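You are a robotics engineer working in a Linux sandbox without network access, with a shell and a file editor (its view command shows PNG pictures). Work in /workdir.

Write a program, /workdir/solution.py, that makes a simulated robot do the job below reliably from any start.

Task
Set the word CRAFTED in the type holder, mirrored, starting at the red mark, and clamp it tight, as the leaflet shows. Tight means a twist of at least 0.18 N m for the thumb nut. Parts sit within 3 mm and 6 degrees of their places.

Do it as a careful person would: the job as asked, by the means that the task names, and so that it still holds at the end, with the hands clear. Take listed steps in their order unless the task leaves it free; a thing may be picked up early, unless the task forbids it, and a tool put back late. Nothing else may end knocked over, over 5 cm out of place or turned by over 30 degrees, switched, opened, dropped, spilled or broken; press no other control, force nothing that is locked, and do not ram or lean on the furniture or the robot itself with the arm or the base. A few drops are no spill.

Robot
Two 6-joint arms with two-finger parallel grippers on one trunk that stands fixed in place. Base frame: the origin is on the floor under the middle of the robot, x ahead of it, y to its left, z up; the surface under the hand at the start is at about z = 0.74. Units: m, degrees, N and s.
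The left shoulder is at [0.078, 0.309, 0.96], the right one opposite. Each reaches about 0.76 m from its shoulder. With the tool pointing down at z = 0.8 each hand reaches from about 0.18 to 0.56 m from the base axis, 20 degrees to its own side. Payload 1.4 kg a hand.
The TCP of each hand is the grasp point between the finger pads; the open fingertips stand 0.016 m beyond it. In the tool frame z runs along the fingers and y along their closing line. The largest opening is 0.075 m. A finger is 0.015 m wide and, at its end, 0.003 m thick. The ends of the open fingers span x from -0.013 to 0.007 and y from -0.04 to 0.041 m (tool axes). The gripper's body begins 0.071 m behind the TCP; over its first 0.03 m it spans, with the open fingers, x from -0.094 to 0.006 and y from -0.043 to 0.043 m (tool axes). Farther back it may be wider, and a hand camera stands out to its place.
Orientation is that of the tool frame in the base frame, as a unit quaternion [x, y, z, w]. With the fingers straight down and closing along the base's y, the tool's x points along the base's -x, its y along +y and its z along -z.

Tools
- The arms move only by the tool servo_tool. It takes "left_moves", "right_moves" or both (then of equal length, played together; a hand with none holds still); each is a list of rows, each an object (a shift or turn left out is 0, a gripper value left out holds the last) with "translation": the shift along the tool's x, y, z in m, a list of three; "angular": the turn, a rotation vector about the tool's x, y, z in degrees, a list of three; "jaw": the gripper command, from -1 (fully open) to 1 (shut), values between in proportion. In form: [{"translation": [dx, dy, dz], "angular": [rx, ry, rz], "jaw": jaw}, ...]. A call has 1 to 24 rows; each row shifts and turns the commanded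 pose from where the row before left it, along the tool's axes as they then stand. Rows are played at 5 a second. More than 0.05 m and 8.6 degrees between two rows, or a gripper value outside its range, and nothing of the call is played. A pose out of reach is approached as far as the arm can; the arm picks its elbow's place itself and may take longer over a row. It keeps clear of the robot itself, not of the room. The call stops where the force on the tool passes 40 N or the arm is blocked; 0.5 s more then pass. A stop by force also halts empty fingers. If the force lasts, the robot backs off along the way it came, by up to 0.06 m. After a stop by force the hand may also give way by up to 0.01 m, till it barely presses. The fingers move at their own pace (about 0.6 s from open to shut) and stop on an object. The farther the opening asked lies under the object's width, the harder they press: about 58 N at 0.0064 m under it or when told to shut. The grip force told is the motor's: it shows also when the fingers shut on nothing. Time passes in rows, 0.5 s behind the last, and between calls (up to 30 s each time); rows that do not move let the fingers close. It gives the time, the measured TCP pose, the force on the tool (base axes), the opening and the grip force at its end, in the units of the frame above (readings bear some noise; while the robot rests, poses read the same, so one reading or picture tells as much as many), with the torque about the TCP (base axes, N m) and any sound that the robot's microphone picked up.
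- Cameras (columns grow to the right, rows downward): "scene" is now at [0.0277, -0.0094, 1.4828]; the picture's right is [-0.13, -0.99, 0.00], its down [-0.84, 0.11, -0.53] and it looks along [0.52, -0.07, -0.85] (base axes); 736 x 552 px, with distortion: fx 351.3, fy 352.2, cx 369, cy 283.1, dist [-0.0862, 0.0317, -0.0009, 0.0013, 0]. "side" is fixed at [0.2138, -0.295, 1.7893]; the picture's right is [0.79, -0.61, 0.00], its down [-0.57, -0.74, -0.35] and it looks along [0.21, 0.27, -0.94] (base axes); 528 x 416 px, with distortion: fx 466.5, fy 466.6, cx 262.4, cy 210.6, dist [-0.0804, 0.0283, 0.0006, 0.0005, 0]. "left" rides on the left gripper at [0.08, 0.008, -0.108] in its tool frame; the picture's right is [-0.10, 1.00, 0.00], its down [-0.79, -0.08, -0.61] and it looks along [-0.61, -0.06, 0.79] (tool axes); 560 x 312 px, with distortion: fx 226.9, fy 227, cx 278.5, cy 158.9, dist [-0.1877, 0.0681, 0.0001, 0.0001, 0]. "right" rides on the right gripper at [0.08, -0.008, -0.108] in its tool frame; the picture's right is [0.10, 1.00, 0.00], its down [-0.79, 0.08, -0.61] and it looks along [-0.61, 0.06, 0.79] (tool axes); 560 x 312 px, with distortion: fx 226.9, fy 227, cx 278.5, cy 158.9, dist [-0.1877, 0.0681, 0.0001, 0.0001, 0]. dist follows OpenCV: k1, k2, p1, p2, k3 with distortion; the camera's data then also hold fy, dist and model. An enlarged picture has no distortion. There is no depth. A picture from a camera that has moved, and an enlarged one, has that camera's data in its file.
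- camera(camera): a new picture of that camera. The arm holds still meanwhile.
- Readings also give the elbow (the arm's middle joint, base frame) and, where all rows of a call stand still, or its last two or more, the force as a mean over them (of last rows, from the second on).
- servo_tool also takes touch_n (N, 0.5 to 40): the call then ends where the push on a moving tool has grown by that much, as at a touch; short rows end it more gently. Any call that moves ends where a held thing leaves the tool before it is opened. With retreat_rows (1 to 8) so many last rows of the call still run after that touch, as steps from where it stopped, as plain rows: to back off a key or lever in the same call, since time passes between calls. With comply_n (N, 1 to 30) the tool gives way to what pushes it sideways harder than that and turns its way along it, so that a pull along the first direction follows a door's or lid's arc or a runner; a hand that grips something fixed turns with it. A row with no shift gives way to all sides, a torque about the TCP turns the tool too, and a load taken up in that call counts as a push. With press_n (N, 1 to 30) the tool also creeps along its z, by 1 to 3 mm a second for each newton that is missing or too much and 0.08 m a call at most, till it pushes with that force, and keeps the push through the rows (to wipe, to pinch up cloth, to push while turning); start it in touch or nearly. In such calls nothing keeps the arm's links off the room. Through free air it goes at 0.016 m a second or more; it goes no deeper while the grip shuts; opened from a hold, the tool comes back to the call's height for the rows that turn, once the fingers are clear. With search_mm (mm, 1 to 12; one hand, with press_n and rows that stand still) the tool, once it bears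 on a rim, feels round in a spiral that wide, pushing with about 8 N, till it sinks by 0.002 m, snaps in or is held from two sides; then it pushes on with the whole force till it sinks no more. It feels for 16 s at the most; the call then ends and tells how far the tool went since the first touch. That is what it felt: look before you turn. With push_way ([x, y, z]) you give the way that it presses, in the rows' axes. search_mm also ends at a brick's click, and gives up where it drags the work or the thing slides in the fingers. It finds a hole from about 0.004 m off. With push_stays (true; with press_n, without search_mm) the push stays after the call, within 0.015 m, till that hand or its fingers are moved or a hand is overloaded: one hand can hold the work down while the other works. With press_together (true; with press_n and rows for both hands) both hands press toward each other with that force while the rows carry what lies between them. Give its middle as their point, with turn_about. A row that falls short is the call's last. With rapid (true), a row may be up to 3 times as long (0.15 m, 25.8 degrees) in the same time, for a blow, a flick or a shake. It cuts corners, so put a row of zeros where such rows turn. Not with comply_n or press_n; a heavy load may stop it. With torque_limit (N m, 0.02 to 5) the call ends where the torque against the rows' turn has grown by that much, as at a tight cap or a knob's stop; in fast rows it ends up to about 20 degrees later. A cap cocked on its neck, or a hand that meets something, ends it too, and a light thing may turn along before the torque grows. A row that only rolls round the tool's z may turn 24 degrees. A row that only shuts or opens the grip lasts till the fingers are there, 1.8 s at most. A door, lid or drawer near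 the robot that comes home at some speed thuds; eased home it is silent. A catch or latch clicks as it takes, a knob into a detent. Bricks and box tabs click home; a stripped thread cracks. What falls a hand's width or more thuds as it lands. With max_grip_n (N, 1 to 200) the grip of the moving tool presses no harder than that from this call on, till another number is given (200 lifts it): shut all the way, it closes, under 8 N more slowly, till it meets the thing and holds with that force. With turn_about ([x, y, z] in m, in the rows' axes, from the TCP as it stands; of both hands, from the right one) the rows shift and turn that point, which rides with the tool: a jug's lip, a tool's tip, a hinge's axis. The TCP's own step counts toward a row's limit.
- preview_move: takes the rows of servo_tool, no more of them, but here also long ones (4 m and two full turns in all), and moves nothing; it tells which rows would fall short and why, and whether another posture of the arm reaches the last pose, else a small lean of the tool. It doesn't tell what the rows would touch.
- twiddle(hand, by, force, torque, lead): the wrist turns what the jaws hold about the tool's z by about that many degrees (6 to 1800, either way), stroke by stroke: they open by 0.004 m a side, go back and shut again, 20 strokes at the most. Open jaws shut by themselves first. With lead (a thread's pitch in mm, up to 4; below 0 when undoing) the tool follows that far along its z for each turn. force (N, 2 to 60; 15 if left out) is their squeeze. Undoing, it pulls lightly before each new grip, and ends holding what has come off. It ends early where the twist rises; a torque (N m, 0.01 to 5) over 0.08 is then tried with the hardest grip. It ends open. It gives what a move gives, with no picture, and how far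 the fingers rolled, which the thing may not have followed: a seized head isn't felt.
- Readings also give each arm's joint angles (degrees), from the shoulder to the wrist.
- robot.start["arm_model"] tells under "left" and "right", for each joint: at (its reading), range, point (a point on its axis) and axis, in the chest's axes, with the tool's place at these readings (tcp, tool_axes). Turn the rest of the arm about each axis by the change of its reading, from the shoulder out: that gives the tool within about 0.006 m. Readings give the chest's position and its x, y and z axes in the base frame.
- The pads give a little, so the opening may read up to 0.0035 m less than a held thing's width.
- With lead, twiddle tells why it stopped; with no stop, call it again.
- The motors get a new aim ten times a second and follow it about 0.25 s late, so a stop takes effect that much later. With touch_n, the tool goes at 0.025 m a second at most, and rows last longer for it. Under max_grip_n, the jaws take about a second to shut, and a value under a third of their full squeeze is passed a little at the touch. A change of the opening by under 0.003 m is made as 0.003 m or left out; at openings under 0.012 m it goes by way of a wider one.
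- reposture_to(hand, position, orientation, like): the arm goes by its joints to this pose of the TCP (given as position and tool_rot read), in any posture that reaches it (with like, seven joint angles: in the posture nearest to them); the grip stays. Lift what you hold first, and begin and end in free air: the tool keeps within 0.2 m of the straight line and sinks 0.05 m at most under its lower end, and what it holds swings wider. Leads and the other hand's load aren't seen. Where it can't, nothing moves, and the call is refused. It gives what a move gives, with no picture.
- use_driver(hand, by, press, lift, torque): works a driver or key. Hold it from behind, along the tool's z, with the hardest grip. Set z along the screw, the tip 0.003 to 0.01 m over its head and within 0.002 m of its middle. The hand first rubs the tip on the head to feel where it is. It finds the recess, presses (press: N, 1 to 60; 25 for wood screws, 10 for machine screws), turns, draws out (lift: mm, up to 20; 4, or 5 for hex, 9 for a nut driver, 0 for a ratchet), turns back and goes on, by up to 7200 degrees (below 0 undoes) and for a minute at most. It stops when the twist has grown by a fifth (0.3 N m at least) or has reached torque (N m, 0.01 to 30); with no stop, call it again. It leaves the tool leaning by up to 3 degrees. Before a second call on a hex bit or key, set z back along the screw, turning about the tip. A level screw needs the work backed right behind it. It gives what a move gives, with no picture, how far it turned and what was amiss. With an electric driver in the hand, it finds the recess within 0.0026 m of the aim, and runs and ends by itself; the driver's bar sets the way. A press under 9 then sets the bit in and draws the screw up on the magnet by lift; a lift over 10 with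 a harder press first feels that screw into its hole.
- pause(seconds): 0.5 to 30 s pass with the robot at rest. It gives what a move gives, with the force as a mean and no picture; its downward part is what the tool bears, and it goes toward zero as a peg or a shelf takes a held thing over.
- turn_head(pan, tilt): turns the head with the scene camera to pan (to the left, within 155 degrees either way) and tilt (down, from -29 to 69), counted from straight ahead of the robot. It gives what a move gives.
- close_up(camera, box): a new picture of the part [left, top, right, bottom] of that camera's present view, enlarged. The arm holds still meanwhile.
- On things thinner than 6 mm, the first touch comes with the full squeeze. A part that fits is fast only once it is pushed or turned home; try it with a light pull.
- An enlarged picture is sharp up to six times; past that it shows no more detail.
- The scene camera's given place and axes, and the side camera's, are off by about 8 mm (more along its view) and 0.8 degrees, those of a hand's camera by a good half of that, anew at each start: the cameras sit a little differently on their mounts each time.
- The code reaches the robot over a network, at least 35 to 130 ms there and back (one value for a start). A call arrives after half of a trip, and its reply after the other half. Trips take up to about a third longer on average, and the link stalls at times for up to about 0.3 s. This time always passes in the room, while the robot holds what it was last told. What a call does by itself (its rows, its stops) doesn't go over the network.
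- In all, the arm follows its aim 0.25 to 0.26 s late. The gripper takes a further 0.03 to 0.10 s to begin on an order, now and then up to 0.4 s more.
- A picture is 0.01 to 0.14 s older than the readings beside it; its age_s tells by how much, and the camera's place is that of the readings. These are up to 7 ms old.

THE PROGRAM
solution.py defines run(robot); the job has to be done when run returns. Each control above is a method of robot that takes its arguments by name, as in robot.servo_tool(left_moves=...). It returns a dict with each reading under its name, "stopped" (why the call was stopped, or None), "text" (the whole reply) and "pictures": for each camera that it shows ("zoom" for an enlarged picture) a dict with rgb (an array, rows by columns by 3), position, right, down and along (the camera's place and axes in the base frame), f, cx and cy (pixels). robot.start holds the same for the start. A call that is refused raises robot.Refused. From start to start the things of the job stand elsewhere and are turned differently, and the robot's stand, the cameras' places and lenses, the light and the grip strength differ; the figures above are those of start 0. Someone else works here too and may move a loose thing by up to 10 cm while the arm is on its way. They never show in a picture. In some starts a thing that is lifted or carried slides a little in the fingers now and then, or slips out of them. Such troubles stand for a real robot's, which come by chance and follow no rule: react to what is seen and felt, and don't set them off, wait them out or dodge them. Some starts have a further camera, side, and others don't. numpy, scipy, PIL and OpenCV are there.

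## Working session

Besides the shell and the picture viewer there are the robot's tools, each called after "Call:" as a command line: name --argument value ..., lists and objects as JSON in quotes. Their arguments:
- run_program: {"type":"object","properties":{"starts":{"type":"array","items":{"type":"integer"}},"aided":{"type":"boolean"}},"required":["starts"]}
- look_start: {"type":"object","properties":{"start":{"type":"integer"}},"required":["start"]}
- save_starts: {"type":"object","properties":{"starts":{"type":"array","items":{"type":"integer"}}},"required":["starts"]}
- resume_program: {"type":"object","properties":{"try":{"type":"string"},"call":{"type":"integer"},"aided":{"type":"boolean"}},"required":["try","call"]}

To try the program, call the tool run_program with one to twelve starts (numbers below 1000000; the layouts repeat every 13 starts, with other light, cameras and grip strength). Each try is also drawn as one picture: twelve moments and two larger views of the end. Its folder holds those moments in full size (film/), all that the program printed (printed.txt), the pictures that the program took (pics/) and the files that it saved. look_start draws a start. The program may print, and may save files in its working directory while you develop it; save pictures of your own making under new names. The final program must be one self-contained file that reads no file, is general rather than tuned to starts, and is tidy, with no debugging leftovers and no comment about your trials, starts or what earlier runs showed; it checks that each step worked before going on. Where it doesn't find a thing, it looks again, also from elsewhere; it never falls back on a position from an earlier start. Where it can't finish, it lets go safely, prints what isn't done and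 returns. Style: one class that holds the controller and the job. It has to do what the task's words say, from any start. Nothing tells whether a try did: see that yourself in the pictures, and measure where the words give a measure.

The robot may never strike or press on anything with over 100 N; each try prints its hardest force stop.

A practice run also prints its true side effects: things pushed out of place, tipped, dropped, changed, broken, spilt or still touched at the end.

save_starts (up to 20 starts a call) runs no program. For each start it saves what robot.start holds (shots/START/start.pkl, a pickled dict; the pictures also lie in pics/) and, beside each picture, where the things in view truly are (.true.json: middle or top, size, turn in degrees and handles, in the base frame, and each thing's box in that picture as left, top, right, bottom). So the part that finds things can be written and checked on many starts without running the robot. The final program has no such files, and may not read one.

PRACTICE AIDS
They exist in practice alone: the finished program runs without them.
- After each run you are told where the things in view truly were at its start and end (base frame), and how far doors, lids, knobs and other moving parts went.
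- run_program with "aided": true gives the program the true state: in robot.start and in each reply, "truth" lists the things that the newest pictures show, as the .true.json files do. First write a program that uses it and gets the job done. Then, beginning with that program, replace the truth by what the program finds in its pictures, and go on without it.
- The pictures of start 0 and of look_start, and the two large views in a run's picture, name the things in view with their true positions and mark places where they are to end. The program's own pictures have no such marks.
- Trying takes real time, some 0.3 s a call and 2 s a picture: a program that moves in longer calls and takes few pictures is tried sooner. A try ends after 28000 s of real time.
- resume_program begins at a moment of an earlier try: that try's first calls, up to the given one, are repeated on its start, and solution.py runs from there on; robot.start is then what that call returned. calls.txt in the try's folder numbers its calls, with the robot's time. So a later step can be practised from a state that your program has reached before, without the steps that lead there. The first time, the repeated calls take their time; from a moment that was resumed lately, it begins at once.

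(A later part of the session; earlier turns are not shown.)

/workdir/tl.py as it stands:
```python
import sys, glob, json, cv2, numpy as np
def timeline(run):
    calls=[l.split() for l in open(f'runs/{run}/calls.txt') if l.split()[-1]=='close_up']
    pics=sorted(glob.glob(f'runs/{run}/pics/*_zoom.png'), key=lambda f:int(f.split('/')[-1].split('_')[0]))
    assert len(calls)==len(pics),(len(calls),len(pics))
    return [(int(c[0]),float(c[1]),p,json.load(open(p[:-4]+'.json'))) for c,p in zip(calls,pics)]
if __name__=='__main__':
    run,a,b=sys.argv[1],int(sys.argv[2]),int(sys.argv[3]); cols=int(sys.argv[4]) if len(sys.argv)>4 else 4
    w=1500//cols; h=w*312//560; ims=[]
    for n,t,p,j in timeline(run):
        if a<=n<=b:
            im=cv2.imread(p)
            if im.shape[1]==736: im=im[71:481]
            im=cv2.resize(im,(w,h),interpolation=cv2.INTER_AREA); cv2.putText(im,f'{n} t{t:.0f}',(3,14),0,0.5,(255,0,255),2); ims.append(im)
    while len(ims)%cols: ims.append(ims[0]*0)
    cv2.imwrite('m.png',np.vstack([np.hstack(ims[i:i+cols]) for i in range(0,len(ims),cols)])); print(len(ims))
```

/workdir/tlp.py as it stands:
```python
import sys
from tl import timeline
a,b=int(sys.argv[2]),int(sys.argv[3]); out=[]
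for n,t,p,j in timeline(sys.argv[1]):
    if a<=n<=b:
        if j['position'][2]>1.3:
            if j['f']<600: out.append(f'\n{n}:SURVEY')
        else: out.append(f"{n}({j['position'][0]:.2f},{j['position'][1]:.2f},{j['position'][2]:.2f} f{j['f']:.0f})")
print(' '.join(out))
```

View /workdir/m.png

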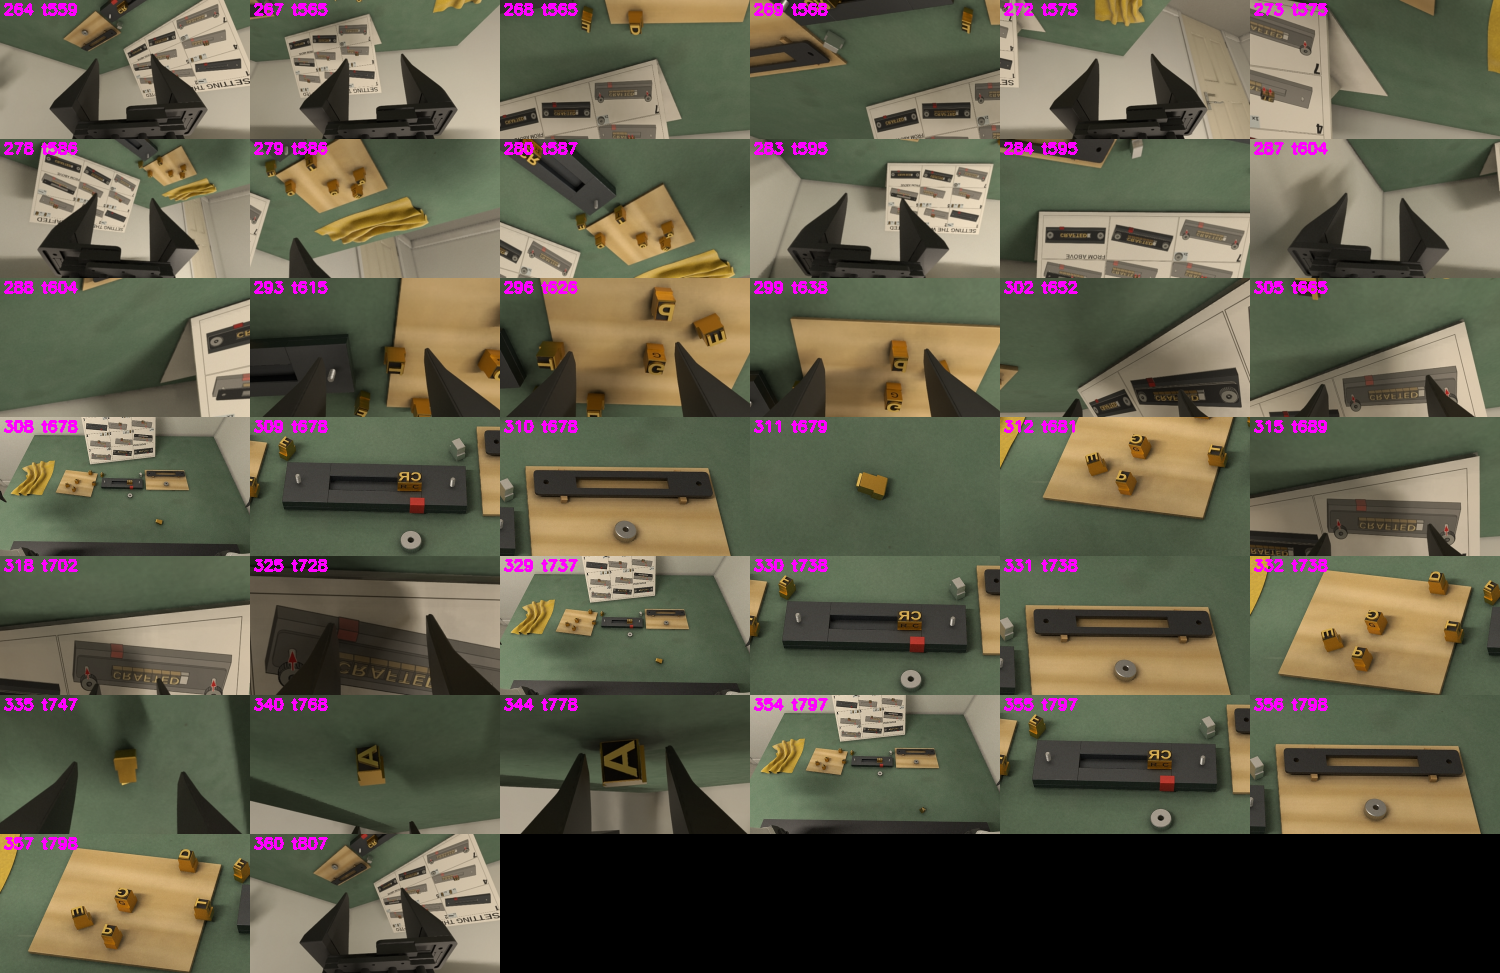

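```bash
cd /workdir && cat runs/074_start152/printed.txt | cut -c1-200; python3 tlp.py 074_start152 0 1700 | cut -c1-330; tail -3 runs/074_start152/calls.txt
```

```text
Looking again, as the right arm stopped in row 15 (right hand): the held thing left the tool; the commanded pose is now the measured one.
Looking again, as the grip on the brass is wrong.
Looking again, as no hand can get at the brass.
Looking again, as no hand can get at the brass.
Looking again, as the A isn't where it was.
Looking again, as the left arm stopped in row 5 (left hand): the held thing left the tool; the commanded pose is now the measured one.
Looking again, as the brass isn't between the fingers.
Looking again, as the spacer isn't where it was.
Looking again, as something stops the hand above the spacer.
Looking again, as the D doesn't go into the slot.
Looking again, as no hand can get at the spacer.
Looking again, as the spacer isn't where it was.
Not done: set the spacer, put the plate on, put a nut on, put a nut on, tighten a nut, tighten a nut, tighten a nut

7:SURVEY 18(0.29,0.21,0.98 f697) 20(0.29,0.21,0.98 f697) 22(0.29,0.21,0.98 f697) 25(0.38,0.13,0.95 f278) 28(0.43,0.17,0.94 f277) 33(0.29,-0.21,0.98 f698) 35(0.29,-0.21,0.98 f698) 37(0.29,-0.21,0.98 f698) 40(0.37,-0.11,0.95 f277) 43(0.42,-0.15,0.93 f278) 48(0.53,0.46,0.89 f495) 52(0.53,0.46,0.86 f762) 58(0.53,0.46,0.86 f763) 63(0
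71:SURVEY 83(0.45,-0.10,0.86 f481) 85(0.45,-0.11,0.82 f761) 92(0.53,-0.15,0.87 f768) 93(0.53,-0.15,0.87 f404) 99(0.54,-0.15,0.85 f404) 104(0.54,-0.15,0.85 f404) 108(0.54,-0.15,0.85 f404) 
115:SURVEY 120(0.47,0.28,0.92 f454) 123(0.28,0.17,0.81 f477) 125(0.27,0.16,0.78 f766) 127(0.27,0.16,0.78 f765) 129(0.26,0.16,0.78 f766) 
136:SURVEY 141(0.36,0.10,0.92 f453) 144(0.29,0.17,0.82 f473) 148(0.27,0.17,0.78 f766) 150(0.28,0.17,0.78 f765) 155(0.39,0.04,0.95 f652) 
165:SURVEY 171(0.33,0.12,1.07 f237) 172(0.33,0.12,1.07 f504) 173(0.33,0.12,1.07 f484) 176(0.38,0.28,1.07 f237) 177(0.38,0.28,1.07 f480) 178(0.38,0.28,1.07 f480) 179(0.38,0.28,1.07 f479) 180(0.38,0.28,1.07 f516) 183(0.35,0.44,1.07 f237) 184(0.35,0.44,1.07 f481) 185(0.35,0.44,1.07 f478) 190(0.33,-0.12,1.07 f237) 191(0.33,-0.12,1.0
203:SURVEY 208(0.50,-0.24,0.86 f444) 213(0.33,0.12,1.07 f237) 214(0.33,0.12,1.07 f483) 215(0.33,0.12,1.07 f500) 218(0.38,0.28,1.07 f237) 219(0.38,0.28,1.07 f479) 220(0.38,0.28,1.07 f479) 223(0.35,0.44,1.07 f237) 224(0.35,0.44,1.07 f482) 225(0.35,0.44,1.07 f478) 230(0.33,-0.12,1.07 f237) 231(0.33,-0.12,1.07 f480) 234(0.38,-0.28,1
248:SURVEY 252(0.56,-0.27,0.86 f446) 255(0.49,-0.23,0.88 f450) 258(0.49,-0.27,0.88 f447) 263(0.33,0.12,1.07 f237) 264(0.33,0.12,1.07 f483) 265(0.33,0.12,1.07 f479) 266(0.33,0.12,1.07 f497) 269(0.38,0.28,1.07 f237) 270(0.38,0.28,1.07 f478) 273(0.35,0.44,1.07 f237) 274(0.35,0.44,1.07 f481) 275(0.35,0.44,1.07 f478) 280(0.33,-0.12,1
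309:SURVEY 315(0.28,-0.16,0.91 f455) 318(0.30,-0.13,0.89 f491) 321(0.30,-0.13,0.84 f766) 328(0.42,0.07,0.90 f650) 
337:SURVEY 343(0.27,0.20,0.92 f454) 348(0.27,-0.01,0.81 f471) 350(0.25,-0.01,0.76 f764) 352(0.25,-0.01,0.77 f765) 357(0.29,-0.25,0.95 f652) 
365:SURVEY 371(0.24,-0.13,0.86 f484) 373(0.24,-0.13,0.82 f761) 380(0.53,-0.14,0.87 f768) 381(0.53,-0.14,0.87 f403) 387(0.54,-0.15,0.85 f403) 393(0.54,-0.15,0.85 f403) 400(0.54,-0.15,0.85 f403) 407(0.54,-0.15,0.85 f403) 409(0.54,-0.15,0.85 f403) 
418:SURVEY 422(0.43,0.31,0.84 f487) 424(0.45,0.31,0.81 f761) 430(0.56,0.12,0.85 f769) 431(0.56,0.12,0.85 f403) 438(0.56,0.12,0.83 f403) 
447:SURVEY 453(0.29,0.11,0.85 f482) 
456:SURVEY 461(0.30,0.11,0.94 f502) 463(0.30,0.11,0.90 f764) 471(0.52,-0.03,0.95 f767) 472(0.52,-0.03,0.95 f409) 476(0.52,-0.03,0.92 f409) 
485:SURVEY 490(0.52,0.11,0.84 f479) 495(0.52,0.11,0.80 f762) 
505:SURVEY 510(0.56,0.17,0.84 f444) 515(0.50,-0.03,0.84 f473) 522(0.51,-0.04,0.79 f765) 
525:SURVEY 530(0.52,-0.09,0.84 f442) 533(0.51,-0.04,0.84 f470) 536(0.51,-0.04,0.79 f762) 541(0.27,0.03,0.84 f650) 
551:SURVEY 556(0.35,-0.04,0.92 f454) 561(0.43,-0.11,0.81 f472) 563(0.43,-0.11,0.76 f763) 568(0.41,0.00,0.95 f650) 
577:SURVEY 583(0.31,0.08,0.84 f475) 589(0.31,0.09,0.80 f760) 595(0.54,-0.11,0.85 f767) 596(0.54,-0.11,0.85 f402) 602(0.54,-0.11,0.82 f402) 605(0.54,-0.11,0.82 f402) 609(0.54,-0.11,0.82 f402) 
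618:SURVEY 623(0.49,0.27,0.89 f492) 625(0.49,0.27,0.86 f763) 630(0.24,-0.05,0.91 f651) 
638:SURVEY 645(0.29,0.12,0.85 f483) 648(0.29,0.12,0.81 f762) 654(0.56,0.17,0.86 f769) 655(0.56,0.17,0.86 f404) 659(0.56,0.17,0.84 f404) 663(0.56,0.17,0.84 f404) 
673:SURVEY 679(0.38,0.43,0.87 f487) 681(0.38,0.44,0.82 f763) 687(0.56,0.18,0.87 f769) 688(0.56,0.18,0.87 f405) 692(0.57,0.18,0.85 f405) 696(0.57,0.17,0.85 f405) 703(0.56,0.18,0.85 f405) 705(0.56,0.17,0.85 f405) 
715:SURVEY 720(0.48,0.27,0.88 f493) 722(0.48,0.27,0.85 f762) 727(0.26,0.06,0.90 f651) 
736:SURVEY 742(0.35,0.20,0.86 f484) 744(0.35,0.20,0.83 f762) 750(0.57,0.19,0.88 f768) 751(0.57,0.19,0.88 f404) 754(0.57,0.19,0.85 f404) 
764:SURVEY 769(0.49,-0.27,0.88 f447) 772(0.37,-0.35,0.88 f488) 
775:SURVEY 781(0.46,-0.36,0.92 f455) 784(0.35,-0.36,0.88 f492) 786(0.35,-0.35,0.85 f763) 791(0.27,0.07,0.90 f650) 
800:SURVEY 805(0.25,0.07,0.87 f490) 807(0.25,0.08,0.84 f763) 813(0.57,0.20,0.88 f768) 814(0.57,0.20,0.88 f405) 818(0.57,0.19,0.88 f405) 824(0.57,0.19,0.88 f405) 828(0.57,0.19,0.86 f405) 
838:SURVEY 843(0.52,0.20,0.88 f453) 846(0.56,0.19,0.88 f496) 849(0.56,0.18,0.84 f763) 854(0.39,0.14,0.90 f650) 
862:SURVEY 868(0.39,0.15,0.86 f484) 871(0.39,0.16,0.83 f763) 877(0.57,0.19,0.88 f768) 878(0.57,0.19,0.88 f404) 883(0.57,0.19,0.85 f404) 890(0.57,0.19,0.85 f404) 894(0.57,0.19,0.85 f404) 897(0.57,0.19,0.84 f404) 
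907:SURVEY 914(0.26,0.08,0.92 f452) 917(0.35,0.09,0.95 f504) 
923:SURVEY 928(0.39,0.16,0.91 f454) 931(0.41,0.20,0.81 f474) 936(0.41,0.21,0.77 f764) 942(0.33,0.27,0.96 f650) 
950:SURVEY 956(0.32,0.39,0.87 f489) 958(0.33,0.40,0.83 f763) 964(0.57,0.20,0.89 f769) 965(0.57,0.20,0.88 f406) 971(0.57,0.19,0.88 f405) 974(0.57,0.19,0.87 f405) 981(0.57,0.20,0.86 f405) 984(0.57,0.19,0.86 f405) 
994:SURVEY 998(0.52,0.20,0.89 f450) 1001(0.56,0.20,0.86 f493) 1004(0.57,0.20,0.82 f762) 1006(0.57,0.20,0.83 f762) 1010(0.57,0.20,0.82 f762) 1016(0.24,-0.05,0.88 f650) 
1025:SURVEY 1030(0.25,-0.03,0.86 f488) 1033(0.25,-0.04,0.82 f763) 1040(0.57,0.19,0.88 f768) 1041(0.57,0.19,0.88 f405) 1045(0.57,0.19,0.85 f405) 1050(0.57,0.19,0.85 f405) 1057(0.57,0.19,0.85 f404) 1064(0.57,0.19,0.85 f405) 1070(0.25,-0.04,0.88 f651) 
1078:SURVEY 1084(0.25,-0.04,0.87 f482) 1086(0.25,-0.04,0.83 f762) 1093(0.57,0.19,0.88 f768) 1094(0.57,0.19,0.88 f404) 1100(0.57,0.19,0.85 f404) 
1110:SURVEY 1116(0.24,-0.04,0.87 f486) 1118(0.24,-0.04,0.84 f763) 1125(0.57,0.19,0.89 f768) 1126(0.57,0.20,0.89 f405) 1128(0.56,0.19,0.88 f405) 1131(0.57,0.19,0.87 f405) 
1141:SURVEY 1145(0.42,0.01,0.89 f452) 
1148:SURVEY 1152(0.52,0.20,0.89 f452) 1155(0.57,0.21,0.82 f484) 1159(0.56,0.21,0.79 f758) 1161(0.56,0.21,0.79 f759) 1166(0.32,0.41,0.84 f650) 
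1175:SURVEY 1181(0.39,0.12,0.81 f475) 1183(0.39,0.13,0.78 f760) 1188(0.42,-0.11,0.83 f650) 
1196:SURVEY 1202(0.42,0.17,0.86 f486) 1204(0.42,0.17,0.83 f762) 1206(0.42,0.17,0.82 f763) 1212(0.57,0.19,0.88 f768) 1213(0.57,0.19,0.88 f405) 1218(0.57,0.19,0.85 f405) 1223(0.57,0.19,0.85 f405) 
1233:SURVEY 1237(0.33,0.41,0.86 f486) 1239(0.33,0.41,0.82 f762) 1245(0.57,0.20,0.87 f769) 1246(0.57,0.20,0.87 f405) 1250(0.57,0.20,0.87 f405) 1252(0.57,0.20,0.85 f405) 1260(0.57,0.20,0.86 f405) 1266(0.57,0.20,0.85 f405) 1271(0.57,0.20,0.85 f405) 
1281:SURVEY 1285(0.42,0.01,0.88 f453) 1288(0.56,0.20,0.86 f493) 1290(0.56,0.20,0.83 f762) 1296(0.57,0.20,0.87 f768) 1297(0.57,0.20,0.87 f405) 1299(0.57,0.20,0.87 f405) 1302(0.57,0.20,0.85 f405) 
1312:SURVEY 1316(0.52,0.20,0.88 f452) 1319(0.57,0.21,0.81 f486) 1323(0.57,0.20,0.81 f759) 1328(0.38,0.14,0.83 f651) 
1337:SURVEY 1343(0.45,-0.16,0.82 f474) 1346(0.45,-0.16,0.78 f760) 1351(0.39,0.10,0.83 f650) 
1360:SURVEY 1366(0.33,0.37,0.86 f488) 1368(0.33,0.37,0.82 f763) 1374(0.56,0.19,0.87 f768) 1375(0.56,0.19,0.87 f404) 1382(0.57,0.19,0.85 f404) 1389(0.57,0.19,0.84 f403) 1392(0.57,0.19,0.84 f403) 
1402:SURVEY 1406(0.39,0.12,0.87 f483) 1409(0.39,0.12,0.84 f763) 1415(0.57,0.19,0.88 f768) 1416(0.57,0.19,0.88 f405) 1419(0.57,0.19,0.88 f405) 1425(0.57,0.19,0.86 f405) 
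1435:SURVEY 1439(0.42,0.11,0.89 f451) 1442(0.57,0.20,0.86 f493) 1444(0.56,0.19,0.84 f762) 1447(0.57,0.18,0.84 f762) 1453(0.56,0.19,0.88 f768) 1454(0.56,0.19,0.88 f404) 1456(0.57,0.17,0.87 f401) 1459(0.57,0.18,0.87 f402) 1461(0.57,0.18,0.87 f402) 1465(0.57,0.18,0.85 f402) 
1475:SURVEY 1479(0.49,0.19,0.89 f450) 1482(0.57,0.20,0.86 f492) 1486(0.57,0.20,0.83 f761) 1488(0.57,0.20,0.83 f762) 1494(0.57,0.20,0.87 f768) 1495(0.57,0.20,0.87 f405) 1498(0.57,0.20,0.87 f405) 1501(0.57,0.20,0.85 f405) 1508(0.57,0.20,0.85 f405) 1515(0.57,0.20,0.85 f405) 
1525:SURVEY 1530(0.42,0.01,0.88 f452) 1533(0.57,0.20,0.86 f493) 1536(0.57,0.20,0.83 f762) 1542(0.56,0.20,0.87 f768) 1543(0.56,0.20,0.87 f405) 1548(0.57,0.20,0.87 f405) 1553(0.57,0.20,0.85 f405) 
1563:SURVEY 1567(0.41,0.08,0.88 f453) 1570(0.45,0.09,0.82 f469) 
1573:SURVEY 1577(0.41,0.11,0.88 f454) 1580(0.57,0.20,0.87 f490) 1583(0.57,0.20,0.83 f762) 1589(0.56,0.20,0.87 f768) 1590(0.56,0.20,0.87 f405) 1593(0.57,0.20,0.87 f405) 1600(0.57,0.20,0.84 f405) 1606(0.57,0.20,0.85 f405) 
1616:SURVEY 1621(0.44,-0.04,0.86 f450) 1627(0.56,0.20,0.87 f489) 1634(0.56,0.20,0.83 f761) 1638(0.56,0.20,0.83 f761) 1641(0.56,0.20,0.83 f762) 1648(0.57,0.20,0.87 f767) 1649(0.57,0.20,0.87 f405) 1653(0.57,0.20,0.86 f405) 1656(0.57,0.20,0.85 f405)
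1663 3992.8 s servo_tool
1664 3998.2 s servo_tool
1665 3999.0 s reposture_to
```

```bash
cd /workdir && python3 t29.py final.py 074_start152 | cut -c1-420
```

```text
7 0 False 0 [('brass', 'h', [0.435, 0.194, 0.755], 0.59, ''), ('E', 'u', [0.383, 0.309, 0.755], 1.02, ''), ('G', 'u', [0.545, 0.272, 0.761], 1.01, ''), ('R', 'u', [0.588, 0.309, 0.761], 0.94, ''), ('C', 'u', [0.56, 0.365, 0.761], 0.91, ''), ('D', 'u', [0.598, 0.273, 0.761], 1.0, ''), ('P', 'u', [0.492, 0.272, 0.761], 0.91, ''), ('F', 'u', [0.659, 0.095, 0.755], 0.9, ''), ('T', 'u', [0.56, 0.187, 0.761], 0.81, ''), ('
71 0 False 0 [('brass', 'f', [0.435, 0.192, 0.749], 0.62, ''), ('E', 'u', [0.383, 0.309, 0.755], 0.99, ''), ('G', 'u', [0.545, 0.272, 0.761], 1.0, ''), ('R', 'u', [0.588, 0.309, 0.761], 0.92, ''), ('D', 'u', [0.598, 0.273, 0.761], 1.01, ''), ('P', 'u', [0.492, 0.272, 0.761], 0.89, ''), ('T', 'u', [0.56, 0.187, 0.761], 0.83, ''), ('F', 'u', [0.659, 0.095, 0.755], 0.9, ''), ('C', 'u', [0.381, -0.001, 0.755], 0.94, ''),
115 0 False 0 [('brass', 'f', [0.435, 0.192, 0.749], 0.62, ''), ('E', 'u', [0.383, 0.309, 0.755], 0.99, ''), ('G', 'u', [0.545, 0.272, 0.761], 1.0, ''), ('R', 'u', [0.588, 0.309, 0.761], 0.92, ''), ('D', 'u', [0.598, 0.273, 0.761], 1.01, ''), ('P', 'u', [0.492, 0.272, 0.761], 0.89, ''), ('T', 'u', [0.56, 0.187, 0.761], 0.83, ''), ('F', 'u', [0.659, 0.095, 0.755], 0.9, ''), ('nut', 'u', [0.34, -0.11, 0.745], 0.63, '')
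136 0 False 0 [('brass', 'f', [0.435, 0.192, 0.749], 0.62, ''), ('E', 'u', [0.383, 0.309, 0.755], 0.99, ''), ('G', 'u', [0.545, 0.272, 0.761], 1.0, ''), ('R', 'u', [0.588, 0.309, 0.761], 0.92, ''), ('D', 'u', [0.598, 0.273, 0.761], 1.01, ''), ('P', 'u', [0.492, 0.272, 0.761], 0.89, ''), ('T', 'u', [0.56, 0.187, 0.761], 0.83, ''), ('F', 'u', [0.659, 0.095, 0.755], 0.9, ''), ('nut', 'u', [0.511, -0.244, 0.751], 0.71, '
165 0 False 0 [('E', 'u', [0.383, 0.309, 0.755], 0.99, ''), ('G', 'u', [0.545, 0.272, 0.761], 1.0, ''), ('R', 'u', [0.588, 0.309, 0.761], 0.92, ''), ('D', 'u', [0.598, 0.273, 0.761], 1.01, ''), ('P', 'u', [0.492, 0.272, 0.761], 0.89, ''), ('T', 'u', [0.56, 0.187, 0.761], 0.83, ''), ('F', 'u', [0.659, 0.095, 0.755], 0.9, ''), ('nut', 'u', [0.511, -0.244, 0.751], 0.71, ''), ('spacer', 'u', [0.433, -0.261, 0.752], 0.77,
203 0 False 0 [('G', 'u', [0.545, 0.272, 0.761], 1.0, ''), ('R', 'u', [0.588, 0.309, 0.761], 0.92, ''), ('D', 'u', [0.598, 0.273, 0.761], 1.01, ''), ('P', 'u', [0.492, 0.272, 0.761], 0.89, ''), ('T', 'u', [0.56, 0.187, 0.761], 0.83, ''), ('F', 'u', [0.659, 0.095, 0.755], 0.9, ''), ('nut', 'u', [0.511, -0.244, 0.751], 0.71, ''), ('spacer', 'u', [0.433, -0.261, 0.752], 0.77, ''), ('nut', 'u', [0.34, -0.11, 0.745], 0.69
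248 0 False 0 [('G', 'u', [0.545, 0.272, 0.761], 1.0, ''), ('R', 'u', [0.588, 0.309, 0.761], 0.92, ''), ('D', 'u', [0.598, 0.273, 0.761], 1.01, ''), ('P', 'u', [0.492, 0.272, 0.761], 0.89, ''), ('T', 'u', [0.56, 0.187, 0.761], 0.83, ''), ('F', 'u', [0.659, 0.095, 0.755], 0.9, ''), ('nut', 'u', [0.511, -0.244, 0.751], 0.71, ''), ('spacer', 'u', [0.433, -0.261, 0.752], 0.77, ''), ('nut', 'u', [0.34, -0.11, 0.745], 0.69
309 0 False 0 [('G', 'u', [0.545, 0.272, 0.761], 1.0, ''), ('R', 'u', [0.588, 0.309, 0.761], 0.92, ''), ('D', 'u', [0.598, 0.273, 0.761], 1.01, ''), ('P', 'u', [0.492, 0.272, 0.761], 0.89, ''), ('T', 'u', [0.56, 0.187, 0.761], 0.83, ''), ('F', 'u', [0.659, 0.095, 0.755], 0.9, ''), ('nut', 'u', [0.511, -0.244, 0.751], 0.71, ''), ('spacer', 'u', [0.433, -0.261, 0.752], 0.77, ''), ('nut', 'u', [0.34, -0.11, 0.745], 0.69
337 0 False 0 [('G', 'u', [0.545, 0.272, 0.761], 1.0, ''), ('R', 'u', [0.588, 0.309, 0.761], 0.92, ''), ('D', 'u', [0.598, 0.273, 0.761], 1.01, ''), ('P', 'u', [0.492, 0.272, 0.761], 0.89, ''), ('T', 'u', [0.56, 0.187, 0.761], 0.83, ''), ('F', 'u', [0.659, 0.095, 0.755], 0.9, ''), ('nut', 'u', [0.511, -0.244, 0.751], 0.71, ''), ('spacer', 'u', [0.433, -0.261, 0.752], 0.77, ''), ('nut', 'u', [0.34, -0.11, 0.745], 0.69
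365 0 False 0 [('R', 'u', [0.588, 0.309, 0.761], 0.92, ''), ('D', 'u', [0.598, 0.273, 0.761], 1.01, ''), ('P', 'u', [0.492, 0.272, 0.761], 0.89, ''), ('T', 'u', [0.56, 0.187, 0.761], 0.83, ''), ('F', 'u', [0.659, 0.095, 0.755], 0.9, ''), ('nut', 'u', [0.511, -0.244, 0.751], 0.71, ''), ('spacer', 'u', [0.433, -0.261, 0.752], 0.77, ''), ('nut', 'u', [0.34, -0.11, 0.745], 0.69, ''), ('E', 'u', [0.383, 0.309, 0.755], 1.0
418 1 False 0 [('R', 'u', [0.588, 0.309, 0.761], 0.92, ''), ('D', 'u', [0.598, 0.273, 0.761], 1.01, ''), ('P', 'u', [0.492, 0.272, 0.761], 0.89, ''), ('T', 'u', [0.56, 0.187, 0.761], 0.83, ''), ('F', 'u', [0.659, 0.095, 0.755], 0.9, ''), ('nut', 'u', [0.511, -0.244, 0.751], 0.71, ''), ('spacer', 'u', [0.433, -0.261, 0.752], 0.77, ''), ('nut', 'u', [0.34, -0.11, 0.745], 0.69, ''), ('E', 'u', [0.383, 0.309, 0.755], 1.0
447 2 False 0 [('F', 'u', [0.659, 0.095, 0.755], 0.9, ''), ('nut', 'u', [0.511, -0.244, 0.751], 0.71, ''), ('spacer', 'u', [0.433, -0.261, 0.752], 0.77, ''), ('nut', 'u', [0.34, -0.11, 0.745], 0.69, ''), ('A', 'u', [0.398, 0.032, 0.755], 0.96, ''), ('E', 'u', [0.383, 0.309, 0.755], 1.01, ''), ('G', 'u', [0.545, 0.272, 0.761], 0.97, ''), ('D', 'u', [0.598, 0.273, 0.761], 1.0, ''), ('T', 'u', [0.56, 0.187, 0.761], 0.81
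456 2 False 0 [('F', 'u', [0.659, 0.095, 0.755], 0.9, ''), ('nut', 'u', [0.511, -0.244, 0.751], 0.71, ''), ('spacer', 'u', [0.433, -0.261, 0.752], 0.77, ''), ('nut', 'u', [0.34, -0.11, 0.745], 0.69, ''), ('E', 'u', [0.383, 0.309, 0.755], 1.01, ''), ('G', 'u', [0.545, 0.272, 0.761], 0.97, ''), ('D', 'u', [0.598, 0.273, 0.761], 1.0, ''), ('T', 'u', [0.56, 0.187, 0.761], 0.81, ''), ('P', 'u', [0.492, 0.272, 0.761], 0.91
485 3 False 0 [('F', 'u', [0.659, 0.095, 0.755], 0.9, ''), ('nut', 'u', [0.511, -0.244, 0.751], 0.71, ''), ('spacer', 'u', [0.433, -0.261, 0.752], 0.77, ''), ('nut', 'u', [0.34, -0.11, 0.745], 0.69, ''), ('E', 'u', [0.383, 0.309, 0.755], 1.01, ''), ('G', 'u', [0.545, 0.272, 0.761], 0.97, ''), ('D', 'u', [0.598, 0.273, 0.761], 1.0, ''), ('T', 'u', [0.56, 0.187, 0.761], 0.81, ''), ('P', 'u', [0.492, 0.272, 0.761], 0.9,
505 3 False 0 [('nut', 'u', [0.511, -0.244, 0.751], 0.71, ''), ('spacer', 'u', [0.433, -0.261, 0.752], 0.77, ''), ('nut', 'u', [0.34, -0.11, 0.745], 0.69, ''), ('E', 'u', [0.383, 0.309, 0.755], 1.01, ''), ('G', 'u', [0.545, 0.272, 0.761], 0.97, ''), ('D', 'u', [0.598, 0.273, 0.761], 1.0, ''), ('T', 'u', [0.56, 0.187, 0.761], 0.81, ''), ('brass', 's', [0.63, 0.032, 0.747], 0.73, ''), ('P', 'u', [0.492, 0.272, 0.761], 
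525 3 False 0 [('nut', 'u', [0.511, -0.244, 0.751], 0.71, ''), ('spacer', 'u', [0.433, -0.261, 0.752], 0.77, ''), ('nut', 'u', [0.34, -0.11, 0.745], 0.69, ''), ('E', 'u', [0.383, 0.309, 0.755], 1.01, ''), ('G', 'u', [0.545, 0.272, 0.761], 0.97, ''), ('D', 'u', [0.598, 0.273, 0.761], 1.0, ''), ('T', 'u', [0.56, 0.187, 0.761], 0.81, ''), ('brass', 's', [0.63, 0.032, 0.747], 0.73, ''), ('P', 'u', [0.492, 0.272, 0.761], 
551 3 False 0 [('nut', 'u', [0.511, -0.244, 0.751], 0.71, ''), ('spacer', 'u', [0.433, -0.261, 0.752], 0.77, ''), ('nut', 'u', [0.34, -0.11, 0.745], 0.69, ''), ('E', 'u', [0.383, 0.309, 0.755], 1.01, ''), ('G', 'u', [0.545, 0.272, 0.761], 0.97, ''), ('D', 'u', [0.598, 0.273, 0.761], 1.0, ''), ('T', 'u', [0.56, 0.187, 0.761], 0.81, ''), ('P', 'u', [0.492, 0.272, 0.761], 0.91, ''), ('brass', 's', [0.411, 0.045, 0.747],
577 3 False 0 [('nut', 'u', [0.511, -0.244, 0.751], 0.71, ''), ('spacer', 'u', [0.433, -0.261, 0.752], 0.77, ''), ('nut', 'u', [0.34, -0.11, 0.745], 0.69, ''), ('E', 'u', [0.383, 0.309, 0.755], 1.01, ''), ('G', 'u', [0.545, 0.272, 0.761], 0.97, ''), ('T', 'u', [0.56, 0.187, 0.761], 0.81, ''), ('P', 'u', [0.492, 0.272, 0.761], 0.91, ''), ('D', 'u', [0.598, 0.273, 0.761], 0.99, ''), ('F', 'u', [0.408, 0.001, 0.755], 0.
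618 4 False 0 [('nut', 'u', [0.511, -0.244, 0.751], 0.71, ''), ('spacer', 'u', [0.433, -0.261, 0.752], 0.77, ''), ('nut', 'u', [0.34, -0.11, 0.745], 0.69, ''), ('G', 'u', [0.545, 0.272, 0.761], 0.97, ''), ('T', 'u', [0.56, 0.187, 0.761], 0.81, ''), ('P', 'u', [0.492, 0.272, 0.761], 0.91, ''), ('D', 'u', [0.598, 0.273, 0.761], 0.99, ''), ('E', 'u', [0.383, 0.309, 0.755], 1.02, '')]
638 4 False 0 [('nut', 'u', [0.511, -0.244, 0.751], 0.71, ''), ('spacer', 'u', [0.433, -0.261, 0.752], 0.77, ''), ('nut', 'u', [0.34, -0.11, 0.745], 0.69, ''), ('D', 'u', [0.598, 0.273, 0.761], 0.99, ''), ('E', 'u', [0.383, 0.309, 0.755], 1.01, ''), ('G', 'u', [0.545, 0.272, 0.761], 0.97, ''), ('P', 'u', [0.492, 0.272, 0.761], 0.9, ''), ('T', 'u', [0.35, -0.002, 0.755], 0.84, '')]
673 5 False 0 [('nut', 'u', [0.511, -0.244, 0.751], 0.71, ''), ('spacer', 'u', [0.433, -0.261, 0.752], 0.77, ''), ('nut', 'u', [0.34, -0.11, 0.745], 0.69, ''), ('D', 'u', [0.598, 0.273, 0.761], 0.99, ''), ('E', 'u', [0.383, 0.309, 0.755], 1.01, ''), ('G', 'u', [0.545, 0.272, 0.761], 0.97, ''), ('P', 'u', [0.492, 0.272, 0.761], 0.9, '')]
715 6 False 0 [('nut', 'u', [0.511, -0.244, 0.751], 0.71, ''), ('spacer', 'u', [0.433, -0.261, 0.752], 0.77, ''), ('nut', 'u', [0.34, -0.11, 0.745], 0.69, ''), ('D', 'u', [0.598, 0.273, 0.761], 0.99, ''), ('G', 'u', [0.545, 0.272, 0.761], 0.97, ''), ('P', 'u', [0.492, 0.272, 0.761], 0.91, '')]
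736 6 False 0 [('nut', 'u', [0.511, -0.244, 0.751], 0.71, ''), ('spacer', 'u', [0.433, -0.261, 0.752], 0.77, ''), ('nut', 'u', [0.34, -0.11, 0.745], 0.69, ''), ('P', 'u', [0.492, 0.272, 0.761], 0.91, ''), ('G', 'u', [0.545, 0.272, 0.761], 0.96, ''), ('D', 'u', [0.379, 0.08, 0.755], 1.02, '')]
764 7 False 0 [('nut', 'u', [0.511, -0.244, 0.751], 0.71, ''), ('spacer', 'u', [0.433, -0.261, 0.752], 0.77, ''), ('nut', 'u', [0.34, -0.11, 0.745], 0.69, ''), ('G', 'u', [0.545, 0.272, 0.761], 0.96, ''), ('P', 'u', [0.492, 0.272, 0.761], 0.9, '')]
775 7 False 0 [('nut', 'u', [0.511, -0.244, 0.751], 0.71, ''), ('spacer', 'u', [0.433, -0.261, 0.752], 0.77, ''), ('nut', 'u', [0.34, -0.11, 0.745], 0.69, ''), ('G', 'u', [0.545, 0.272, 0.761], 0.96, ''), ('P', 'u', [0.492, 0.272, 0.761], 0.9, '')]
800 7 False 0 [('nut', 'u', [0.511, -0.244, 0.751], 0.71, ''), ('nut', 'u', [0.34, -0.11, 0.745], 0.69, ''), ('G', 'u', [0.545, 0.272, 0.761], 0.96, ''), ('P', 'u', [0.492, 0.272, 0.761], 0.9, ''), ('spacer', 'u', [0.348, 0.159, 0.753], 0.65, '')]
838 8 False 0 [('nut', 'u', [0.511, -0.244, 0.751], 0.71, ''), ('nut', 'u', [0.34, -0.11, 0.745], 0.69, ''), ('P', 'u', [0.492, 0.272, 0.761], 0.9, ''), ('G', 'u', [0.545, 0.272, 0.761], 0.97, '')]
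862 6 False 0 [('nut', 'u', [0.511, -0.244, 0.751], 0.71, ''), ('nut', 'u', [0.34, -0.11, 0.745], 0.69, ''), ('P', 'u', [0.492, 0.272, 0.761], 0.9, ''), ('D', 'u', [0.347, 0.039, 0.755], 1.05, ''), ('G', 'u', [0.545, 0.272, 0.761], 0.97, ''), ('spacer', 's', [0.356, 0.072, 0.746], 0.85, '')]
907 7 False 0 [('nut', 'u', [0.511, -0.244, 0.751], 0.71, ''), ('G', 'u', [0.545, 0.272, 0.761], 0.97, ''), ('P', 'u', [0.492, 0.272, 0.761], 0.91, ''), ('nut', 'u', [0.34, -0.111, 0.745], 0.64, ''), ('spacer', 's', [0.356, 0.072, 0.746], 0.81, '')]
923 7 False 0 [('nut', 'u', [0.511, -0.244, 0.751], 0.71, ''), ('G', 'u', [0.545, 0.272, 0.761], 0.97, ''), ('nut', 'u', [0.34, -0.111, 0.745], 0.64, ''), ('spacer', 's', [0.356, 0.072, 0.746], 0.81, ''), ('P', 'u', [0.492, 0.272, 0.761], 0.9, '')]
950 7 False 0 [('nut', 'u', [0.511, -0.244, 0.751], 0.71, ''), ('G', 'u', [0.545, 0.272, 0.761], 0.97, ''), ('nut', 'u', [0.34, -0.111, 0.745], 0.64, ''), ('P', 'u', [0.492, 0.272, 0.761], 0.9, ''), ('spacer', 'u', [0.348, 0.275, 0.752], 0.74, '')]
994 8 False 0 [('nut', 'u', [0.511, -0.244, 0.751], 0.71, ''), ('G', 'u', [0.545, 0.272, 0.761], 0.97, ''), ('nut', 'u', [0.34, -0.111, 0.745], 0.64, ''), ('P', 'u', [0.492, 0.272, 0.761], 0.9, '')]
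1025 6 False 0 [('nut', 'u', [0.511, -0.244, 0.751], 0.71, ''), ('G', 'u', [0.545, 0.272, 0.761], 0.97, ''), ('nut', 'u', [0.34, -0.111, 0.745], 0.64, ''), ('P', 'u', [0.492, 0.272, 0.761], 0.9, ''), ('D', 'u', [0.359, 0.051, 0.755], 1.07, '')]
1078 6 False 0 [('nut', 'u', [0.511, -0.244, 0.751], 0.71, ''), ('G', 'u', [0.545, 0.272, 0.761], 0.97, ''), ('nut', 'u', [0.34, -0.111, 0.745], 0.64, ''), ('P', 'u', [0.492, 0.272, 0.761], 0.9, ''), ('D', 'u', [0.358, 0.048, 0.755], 1.06, ''), ('spacer', 'u', [0.346, 0.032, 0.753], 0.68, '')]
1110 7 False 0 [('nut', 'u', [0.511, -0.244, 0.751], 0.71, ''), ('G', 'u', [0.545, 0.272, 0.761], 0.97, ''), ('nut', 'u', [0.34, -0.111, 0.745], 0.64, ''), ('P', 'u', [0.492, 0.272, 0.761], 0.9, ''), ('spacer', 'u', [0.346, 0.032, 0.753], 0.66, '')]
1141 8 False 0 [('nut', 'u', [0.511, -0.244, 0.751], 0.71, ''), ('G', 'u', [0.545, 0.272, 0.761], 0.97, ''), ('nut', 'u', [0.34, -0.111, 0.745], 0.64, ''), ('P', 'u', [0.492, 0.272, 0.761], 0.9, '')]
1148 8 False 0 [('nut', 'u', [0.511, -0.244, 0.751], 0.71, ''), ('G', 'u', [0.545, 0.272, 0.761], 0.97, ''), ('nut', 'u', [0.34, -0.111, 0.745], 0.64, ''), ('P', 'u', [0.492, 0.272, 0.761], 0.9, '')]
1175 6 False 0 [('nut', 'u', [0.511, -0.244, 0.751], 0.71, ''), ('G', 'u', [0.545, 0.272, 0.761], 0.97, ''), ('nut', 'u', [0.34, -0.111, 0.745], 0.64, ''), ('D', 'u', [0.351, 0.265, 0.755], 1.04, ''), ('P', 'u', [0.492, 0.272, 0.761], 0.9, ''), ('spacer', 'u', [0.348, 0.279, 0.752], 0.64, '')]
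1196 6 False 0 [('nut', 'u', [0.511, -0.244, 0.751], 0.71, ''), ('G', 'u', [0.545, 0.272, 0.761], 0.97, ''), ('nut', 'u', [0.34, -0.111, 0.745], 0.64, ''), ('P', 'u', [0.492, 0.272, 0.761], 0.9, ''), ('D', 'u', [0.413, 0.043, 0.755], 1.04, ''), ('spacer', 'u', [0.348, 0.279, 0.752], 0.72, '')]
1233 7 False 0 [('nut', 'u', [0.511, -0.244, 0.751], 0.71, ''), ('G', 'u', [0.545, 0.272, 0.761], 0.97, ''), ('nut', 'u', [0.34, -0.111, 0.745], 0.64, ''), ('P', 'u', [0.492, 0.272, 0.761], 0.9, ''), ('spacer', 'u', [0.348, 0.279, 0.752], 0.72, '')]
1281 8 False 0 [('nut', 'u', [0.511, -0.244, 0.751], 0.71, ''), ('G', 'u', [0.545, 0.272, 0.761], 0.97, ''), ('nut', 'u', [0.34, -0.111, 0.745], 0.64, ''), ('P', 'u', [0.492, 0.272, 0.761], 0.9, '')]
1312 8 False 0 [('nut', 'u', [0.511, -0.244, 0.751], 0.71, ''), ('G', 'u', [0.545, 0.272, 0.761], 0.97, ''), ('nut', 'u', [0.34, -0.111, 0.745], 0.64, ''), ('P', 'u', [0.492, 0.272, 0.761], 0.9, '')]
1337 6 False 0 [('nut', 'u', [0.511, -0.244, 0.751], 0.71, ''), ('G', 'u', [0.545, 0.272, 0.761], 0.97, ''), ('nut', 'u', [0.34, -0.111, 0.745], 0.64, ''), ('P', 'u', [0.492, 0.272, 0.761], 0.9, ''), ('D', 'u', [0.417, -0.016, 0.755], 1.06, ''), ('spacer', 'u', [0.411, -0.002, 0.753], 0.68, '')]
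1360 6 False 0 [('nut', 'u', [0.511, -0.244, 0.751], 0.71, ''), ('G', 'u', [0.545, 0.272, 0.761], 0.97, ''), ('nut', 'u', [0.34, -0.111, 0.745], 0.64, ''), ('P', 'u', [0.492, 0.272, 0.761], 0.9, ''), ('D', 'u', [0.351, 0.242, 0.755], 1.03, ''), ('spacer', 'u', [0.411, -0.002, 0.752], 0.69, '')]
1402 7 False 0 [('nut', 'u', [0.511, -0.244, 0.751], 0.71, ''), ('G', 'u', [0.545, 0.272, 0.761], 0.97, ''), ('nut', 'u', [0.34, -0.111, 0.745], 0.64, ''), ('P', 'u', [0.492, 0.272, 0.761], 0.9, ''), ('spacer', 'u', [0.411, -0.002, 0.752], 0.69, '')]
1435 8 False 0 [('nut', 'u', [0.511, -0.244, 0.751], 0.71, ''), ('G', 'u', [0.545, 0.272, 0.761], 0.97, ''), ('nut', 'u', [0.34, -0.111, 0.745], 0.64, ''), ('P', 'u', [0.492, 0.272, 0.761], 0.9, '')]
1475 8 False 0 [('nut', 'u', [0.511, -0.244, 0.751], 0.71, ''), ('G', 'u', [0.545, 0.272, 0.761], 0.97, ''), ('nut', 'u', [0.34, -0.111, 0.745], 0.64, ''), ('P', 'u', [0.492, 0.272, 0.761], 0.9, '')]
1525 8 False 0 [('nut', 'u', [0.511, -0.244, 0.751], 0.71, ''), ('G', 'u', [0.545, 0.272, 0.761], 0.97, ''), ('nut', 'u', [0.34, -0.111, 0.745], 0.64, ''), ('P', 'u', [0.492, 0.272, 0.761], 0.9, '')]
1563 8 False 0 [('nut', 'u', [0.511, -0.244, 0.751], 0.71, ''), ('G', 'u', [0.545, 0.272, 0.761], 0.97, ''), ('nut', 'u', [0.34, -0.111, 0.745], 0.64, ''), ('P', 'u', [0.492, 0.272, 0.761], 0.9, '')]
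1573 8 False 0 [('nut', 'u', [0.511, -0.244, 0.751], 0.71, ''), ('G', 'u', [0.545, 0.272, 0.761], 0.97, ''), ('nut', 'u', [0.34, -0.111, 0.745], 0.64, ''), ('P', 'u', [0.492, 0.272, 0.761], 0.9, '')]
1616 8 False 0 [('nut', 'u', [0.511, -0.244, 0.751], 0.71, ''), ('G', 'u', [0.545, 0.272, 0.761], 0.97, ''), ('nut', 'u', [0.34, -0.111, 0.745], 0.64, ''), ('P', 'u', [0.492, 0.272, 0.761], 0.9, '')]
```

```bash
cd /workdir && python3 t29.py final.py 074_start152 115 310 | sed -e "s/('[EGRDPTF]', 'u', \[[^]]*\], [0-9.]*, '')//g" | cut -c1-600; python3 tl.py 074_start152 136 212 5
```

```text
7 0 False 0 [('brass', 'h', [0.435, 0.194, 0.755], 0.59, ''), , , , ('C', 'u', [0.56, 0.365, 0.761], 0.91, ''), , , , , ('nut', 'u', [0.34, -0.11, 0.745], 0.66, ''), ('nut', 'u', [0.511, -0.244, 0.751], 0.75, ''), ('spacer', 'u', [0.433, -0.261, 0.752], 0.78, '')]
115 0 False 0 [('unknown', 'u', [0.434, 0.192, 0.755], 0.0, ''), ('unknown', 'u', [0.382, 0.309, 0.755], 0.0, ''), ('unknown', 'u', [0.545, 0.271, 0.755], 0.0, ''), ('unknown', 'u', [0.589, 0.308, 0.755], 0.0, ''), ('unknown', 'u', [0.596, 0.271, 0.755], 0.0, ''), ('unknown', 'u', [0.491, 0.271, 0.755], 0.0, ''), , ('brass', 'f', [0.548, 0.181, 0.755], 0.51, ''), ('unknown', 'u', [0.58, -0.249, 0.755], 0.0, ''), ('unknown', 'u', [0.337, -0.111, 0.755], 0.0, ''), ('unknown', 'u', [0.51, -0.245, 0.755], 0.0, ''), ('unknown', 'u', [0.433, -0.26, 0.755], 0.0, '')]
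136 0 False 0 [, ('brass', 'f', [0.548, 0.181, 0.755], 0.51, ''), ('unknown', 'u', [0.433, 0.192, 0.755], 0.0, ''), ('unknown', 'u', [0.382, 0.308, 0.755], 0.0, ''), ('unknown', 'u', [0.544, 0.271, 0.755], 0.0, ''), ('unknown', 'u', [0.589, 0.308, 0.755], 0.0, ''), ('unknown', 'u', [0.596, 0.271, 0.755], 0.0, ''), ('unknown', 'u', [0.493, 0.272, 0.755], 0.0, ''), ('unknown', 'u', [0.58, -0.249, 0.755], 0.0, ''), ('nut', 'u', [0.34, -0.11, 0.745], 0.69, ''), ('unknown', 'u', [0.51, -0.245, 0.755], 0.0, ''), ('spacer', 'u', [0.427, -0.261, 0.752], 0.87, '')]
165 0 False 0 [, ('brass', 'f', [0.548, 0.181, 0.755], 0.51, ''), ('nut', 'u', [0.34, -0.11, 0.745], 0.69, ''), ('spacer', 'u', [0.427, -0.261, 0.752], 0.87, ''), ('unknown', 'u', [0.382, 0.309, 0.755], 0.0, ''), ('unknown', 'u', [0.544, 0.271, 0.755], 0.0, ''), ('unknown', 'u', [0.589, 0.308, 0.755], 0.0, ''), ('unknown', 'u', [0.596, 0.271, 0.755], 0.0, ''), ('A', 'u', [0.398, 0.032, 0.755], 0.95, ''), ('unknown', 'u', [0.491, 0.271, 0.755], 0.0, ''), ('unknown', 'u', [0.58, -0.249, 0.755], 0.0, ''), ('unknown', 'u', [0.51, -0.245, 0.755], 0.0, '')]
203 0 False 0 [, ('brass', 'f', [0.548, 0.181, 0.755], 0.51, ''), ('nut', 'u', [0.34, -0.11, 0.745], 0.69, ''), ('spacer', 'u', [0.427, -0.261, 0.752], 0.87, ''), ('A', 'u', [0.398, 0.032, 0.755], 0.95, ''), , ('unknown', 'u', [0.544, 0.271, 0.755], 0.0, ''), ('unknown', 'u', [0.589, 0.308, 0.755], 0.0, ''), ('unknown', 'u', [0.596, 0.271, 0.755], 0.0, ''), ('brass', 'h', [0.482, 0.266, 0.761], 0.45, ''), ('unknown', 'u', [0.58, -0.249, 0.755], 0.0, ''), ('unknown', 'u', [0.51, -0.245, 0.755], 0.0, '')]
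248 0 False 0 [, ('brass', 'f', [0.548, 0.181, 0.755], 0.51, ''), ('nut', 'u', [0.34, -0.11, 0.745], 0.69, ''), ('spacer', 'u', [0.427, -0.261, 0.752], 0.87, ''), ('A', 'u', [0.398, 0.032, 0.755], 0.95, ''), , ('unknown', 'u', [0.544, 0.272, 0.755], 0.0, ''), ('unknown', 'u', [0.589, 0.308, 0.755], 0.0, ''), ('unknown', 'u', [0.596, 0.271, 0.755], 0.0, ''), ('unknown', 'u', [0.493, 0.273, 0.755], 0.0, ''), ('unknown', 'u', [0.58, -0.249, 0.755], 0.0, ''), ('unknown', 'u', [0.51, -0.245, 0.755], 0.0, '')]
309 0 False 0 [, ('brass', 'f', [0.548, 0.181, 0.755], 0.51, ''), ('nut', 'u', [0.34, -0.11, 0.745], 0.69, ''), ('spacer', 'u', [0.427, -0.261, 0.752], 0.87, ''), , ('brass', 'f', [0.338, -0.237, 0.75], 0.89, ''), ('unknown', 'u', [0.545, 0.271, 0.755], 0.0, ''), ('unknown', 'u', [0.589, 0.308, 0.755], 0.0, ''), ('unknown', 'u', [0.596, 0.271, 0.755], 0.0, ''), ('A', 'u', [0.398, 0.032, 0.755], 0.96, ''), ('unknown', 'u', [0.491, 0.271, 0.755], 0.0, ''), ('unknown', 'u', [0.58, -0.249, 0.755], 0.0, ''), ('unknown', 'u', [0.51, -0.245, 0.755], 0.0, '')]
35
```

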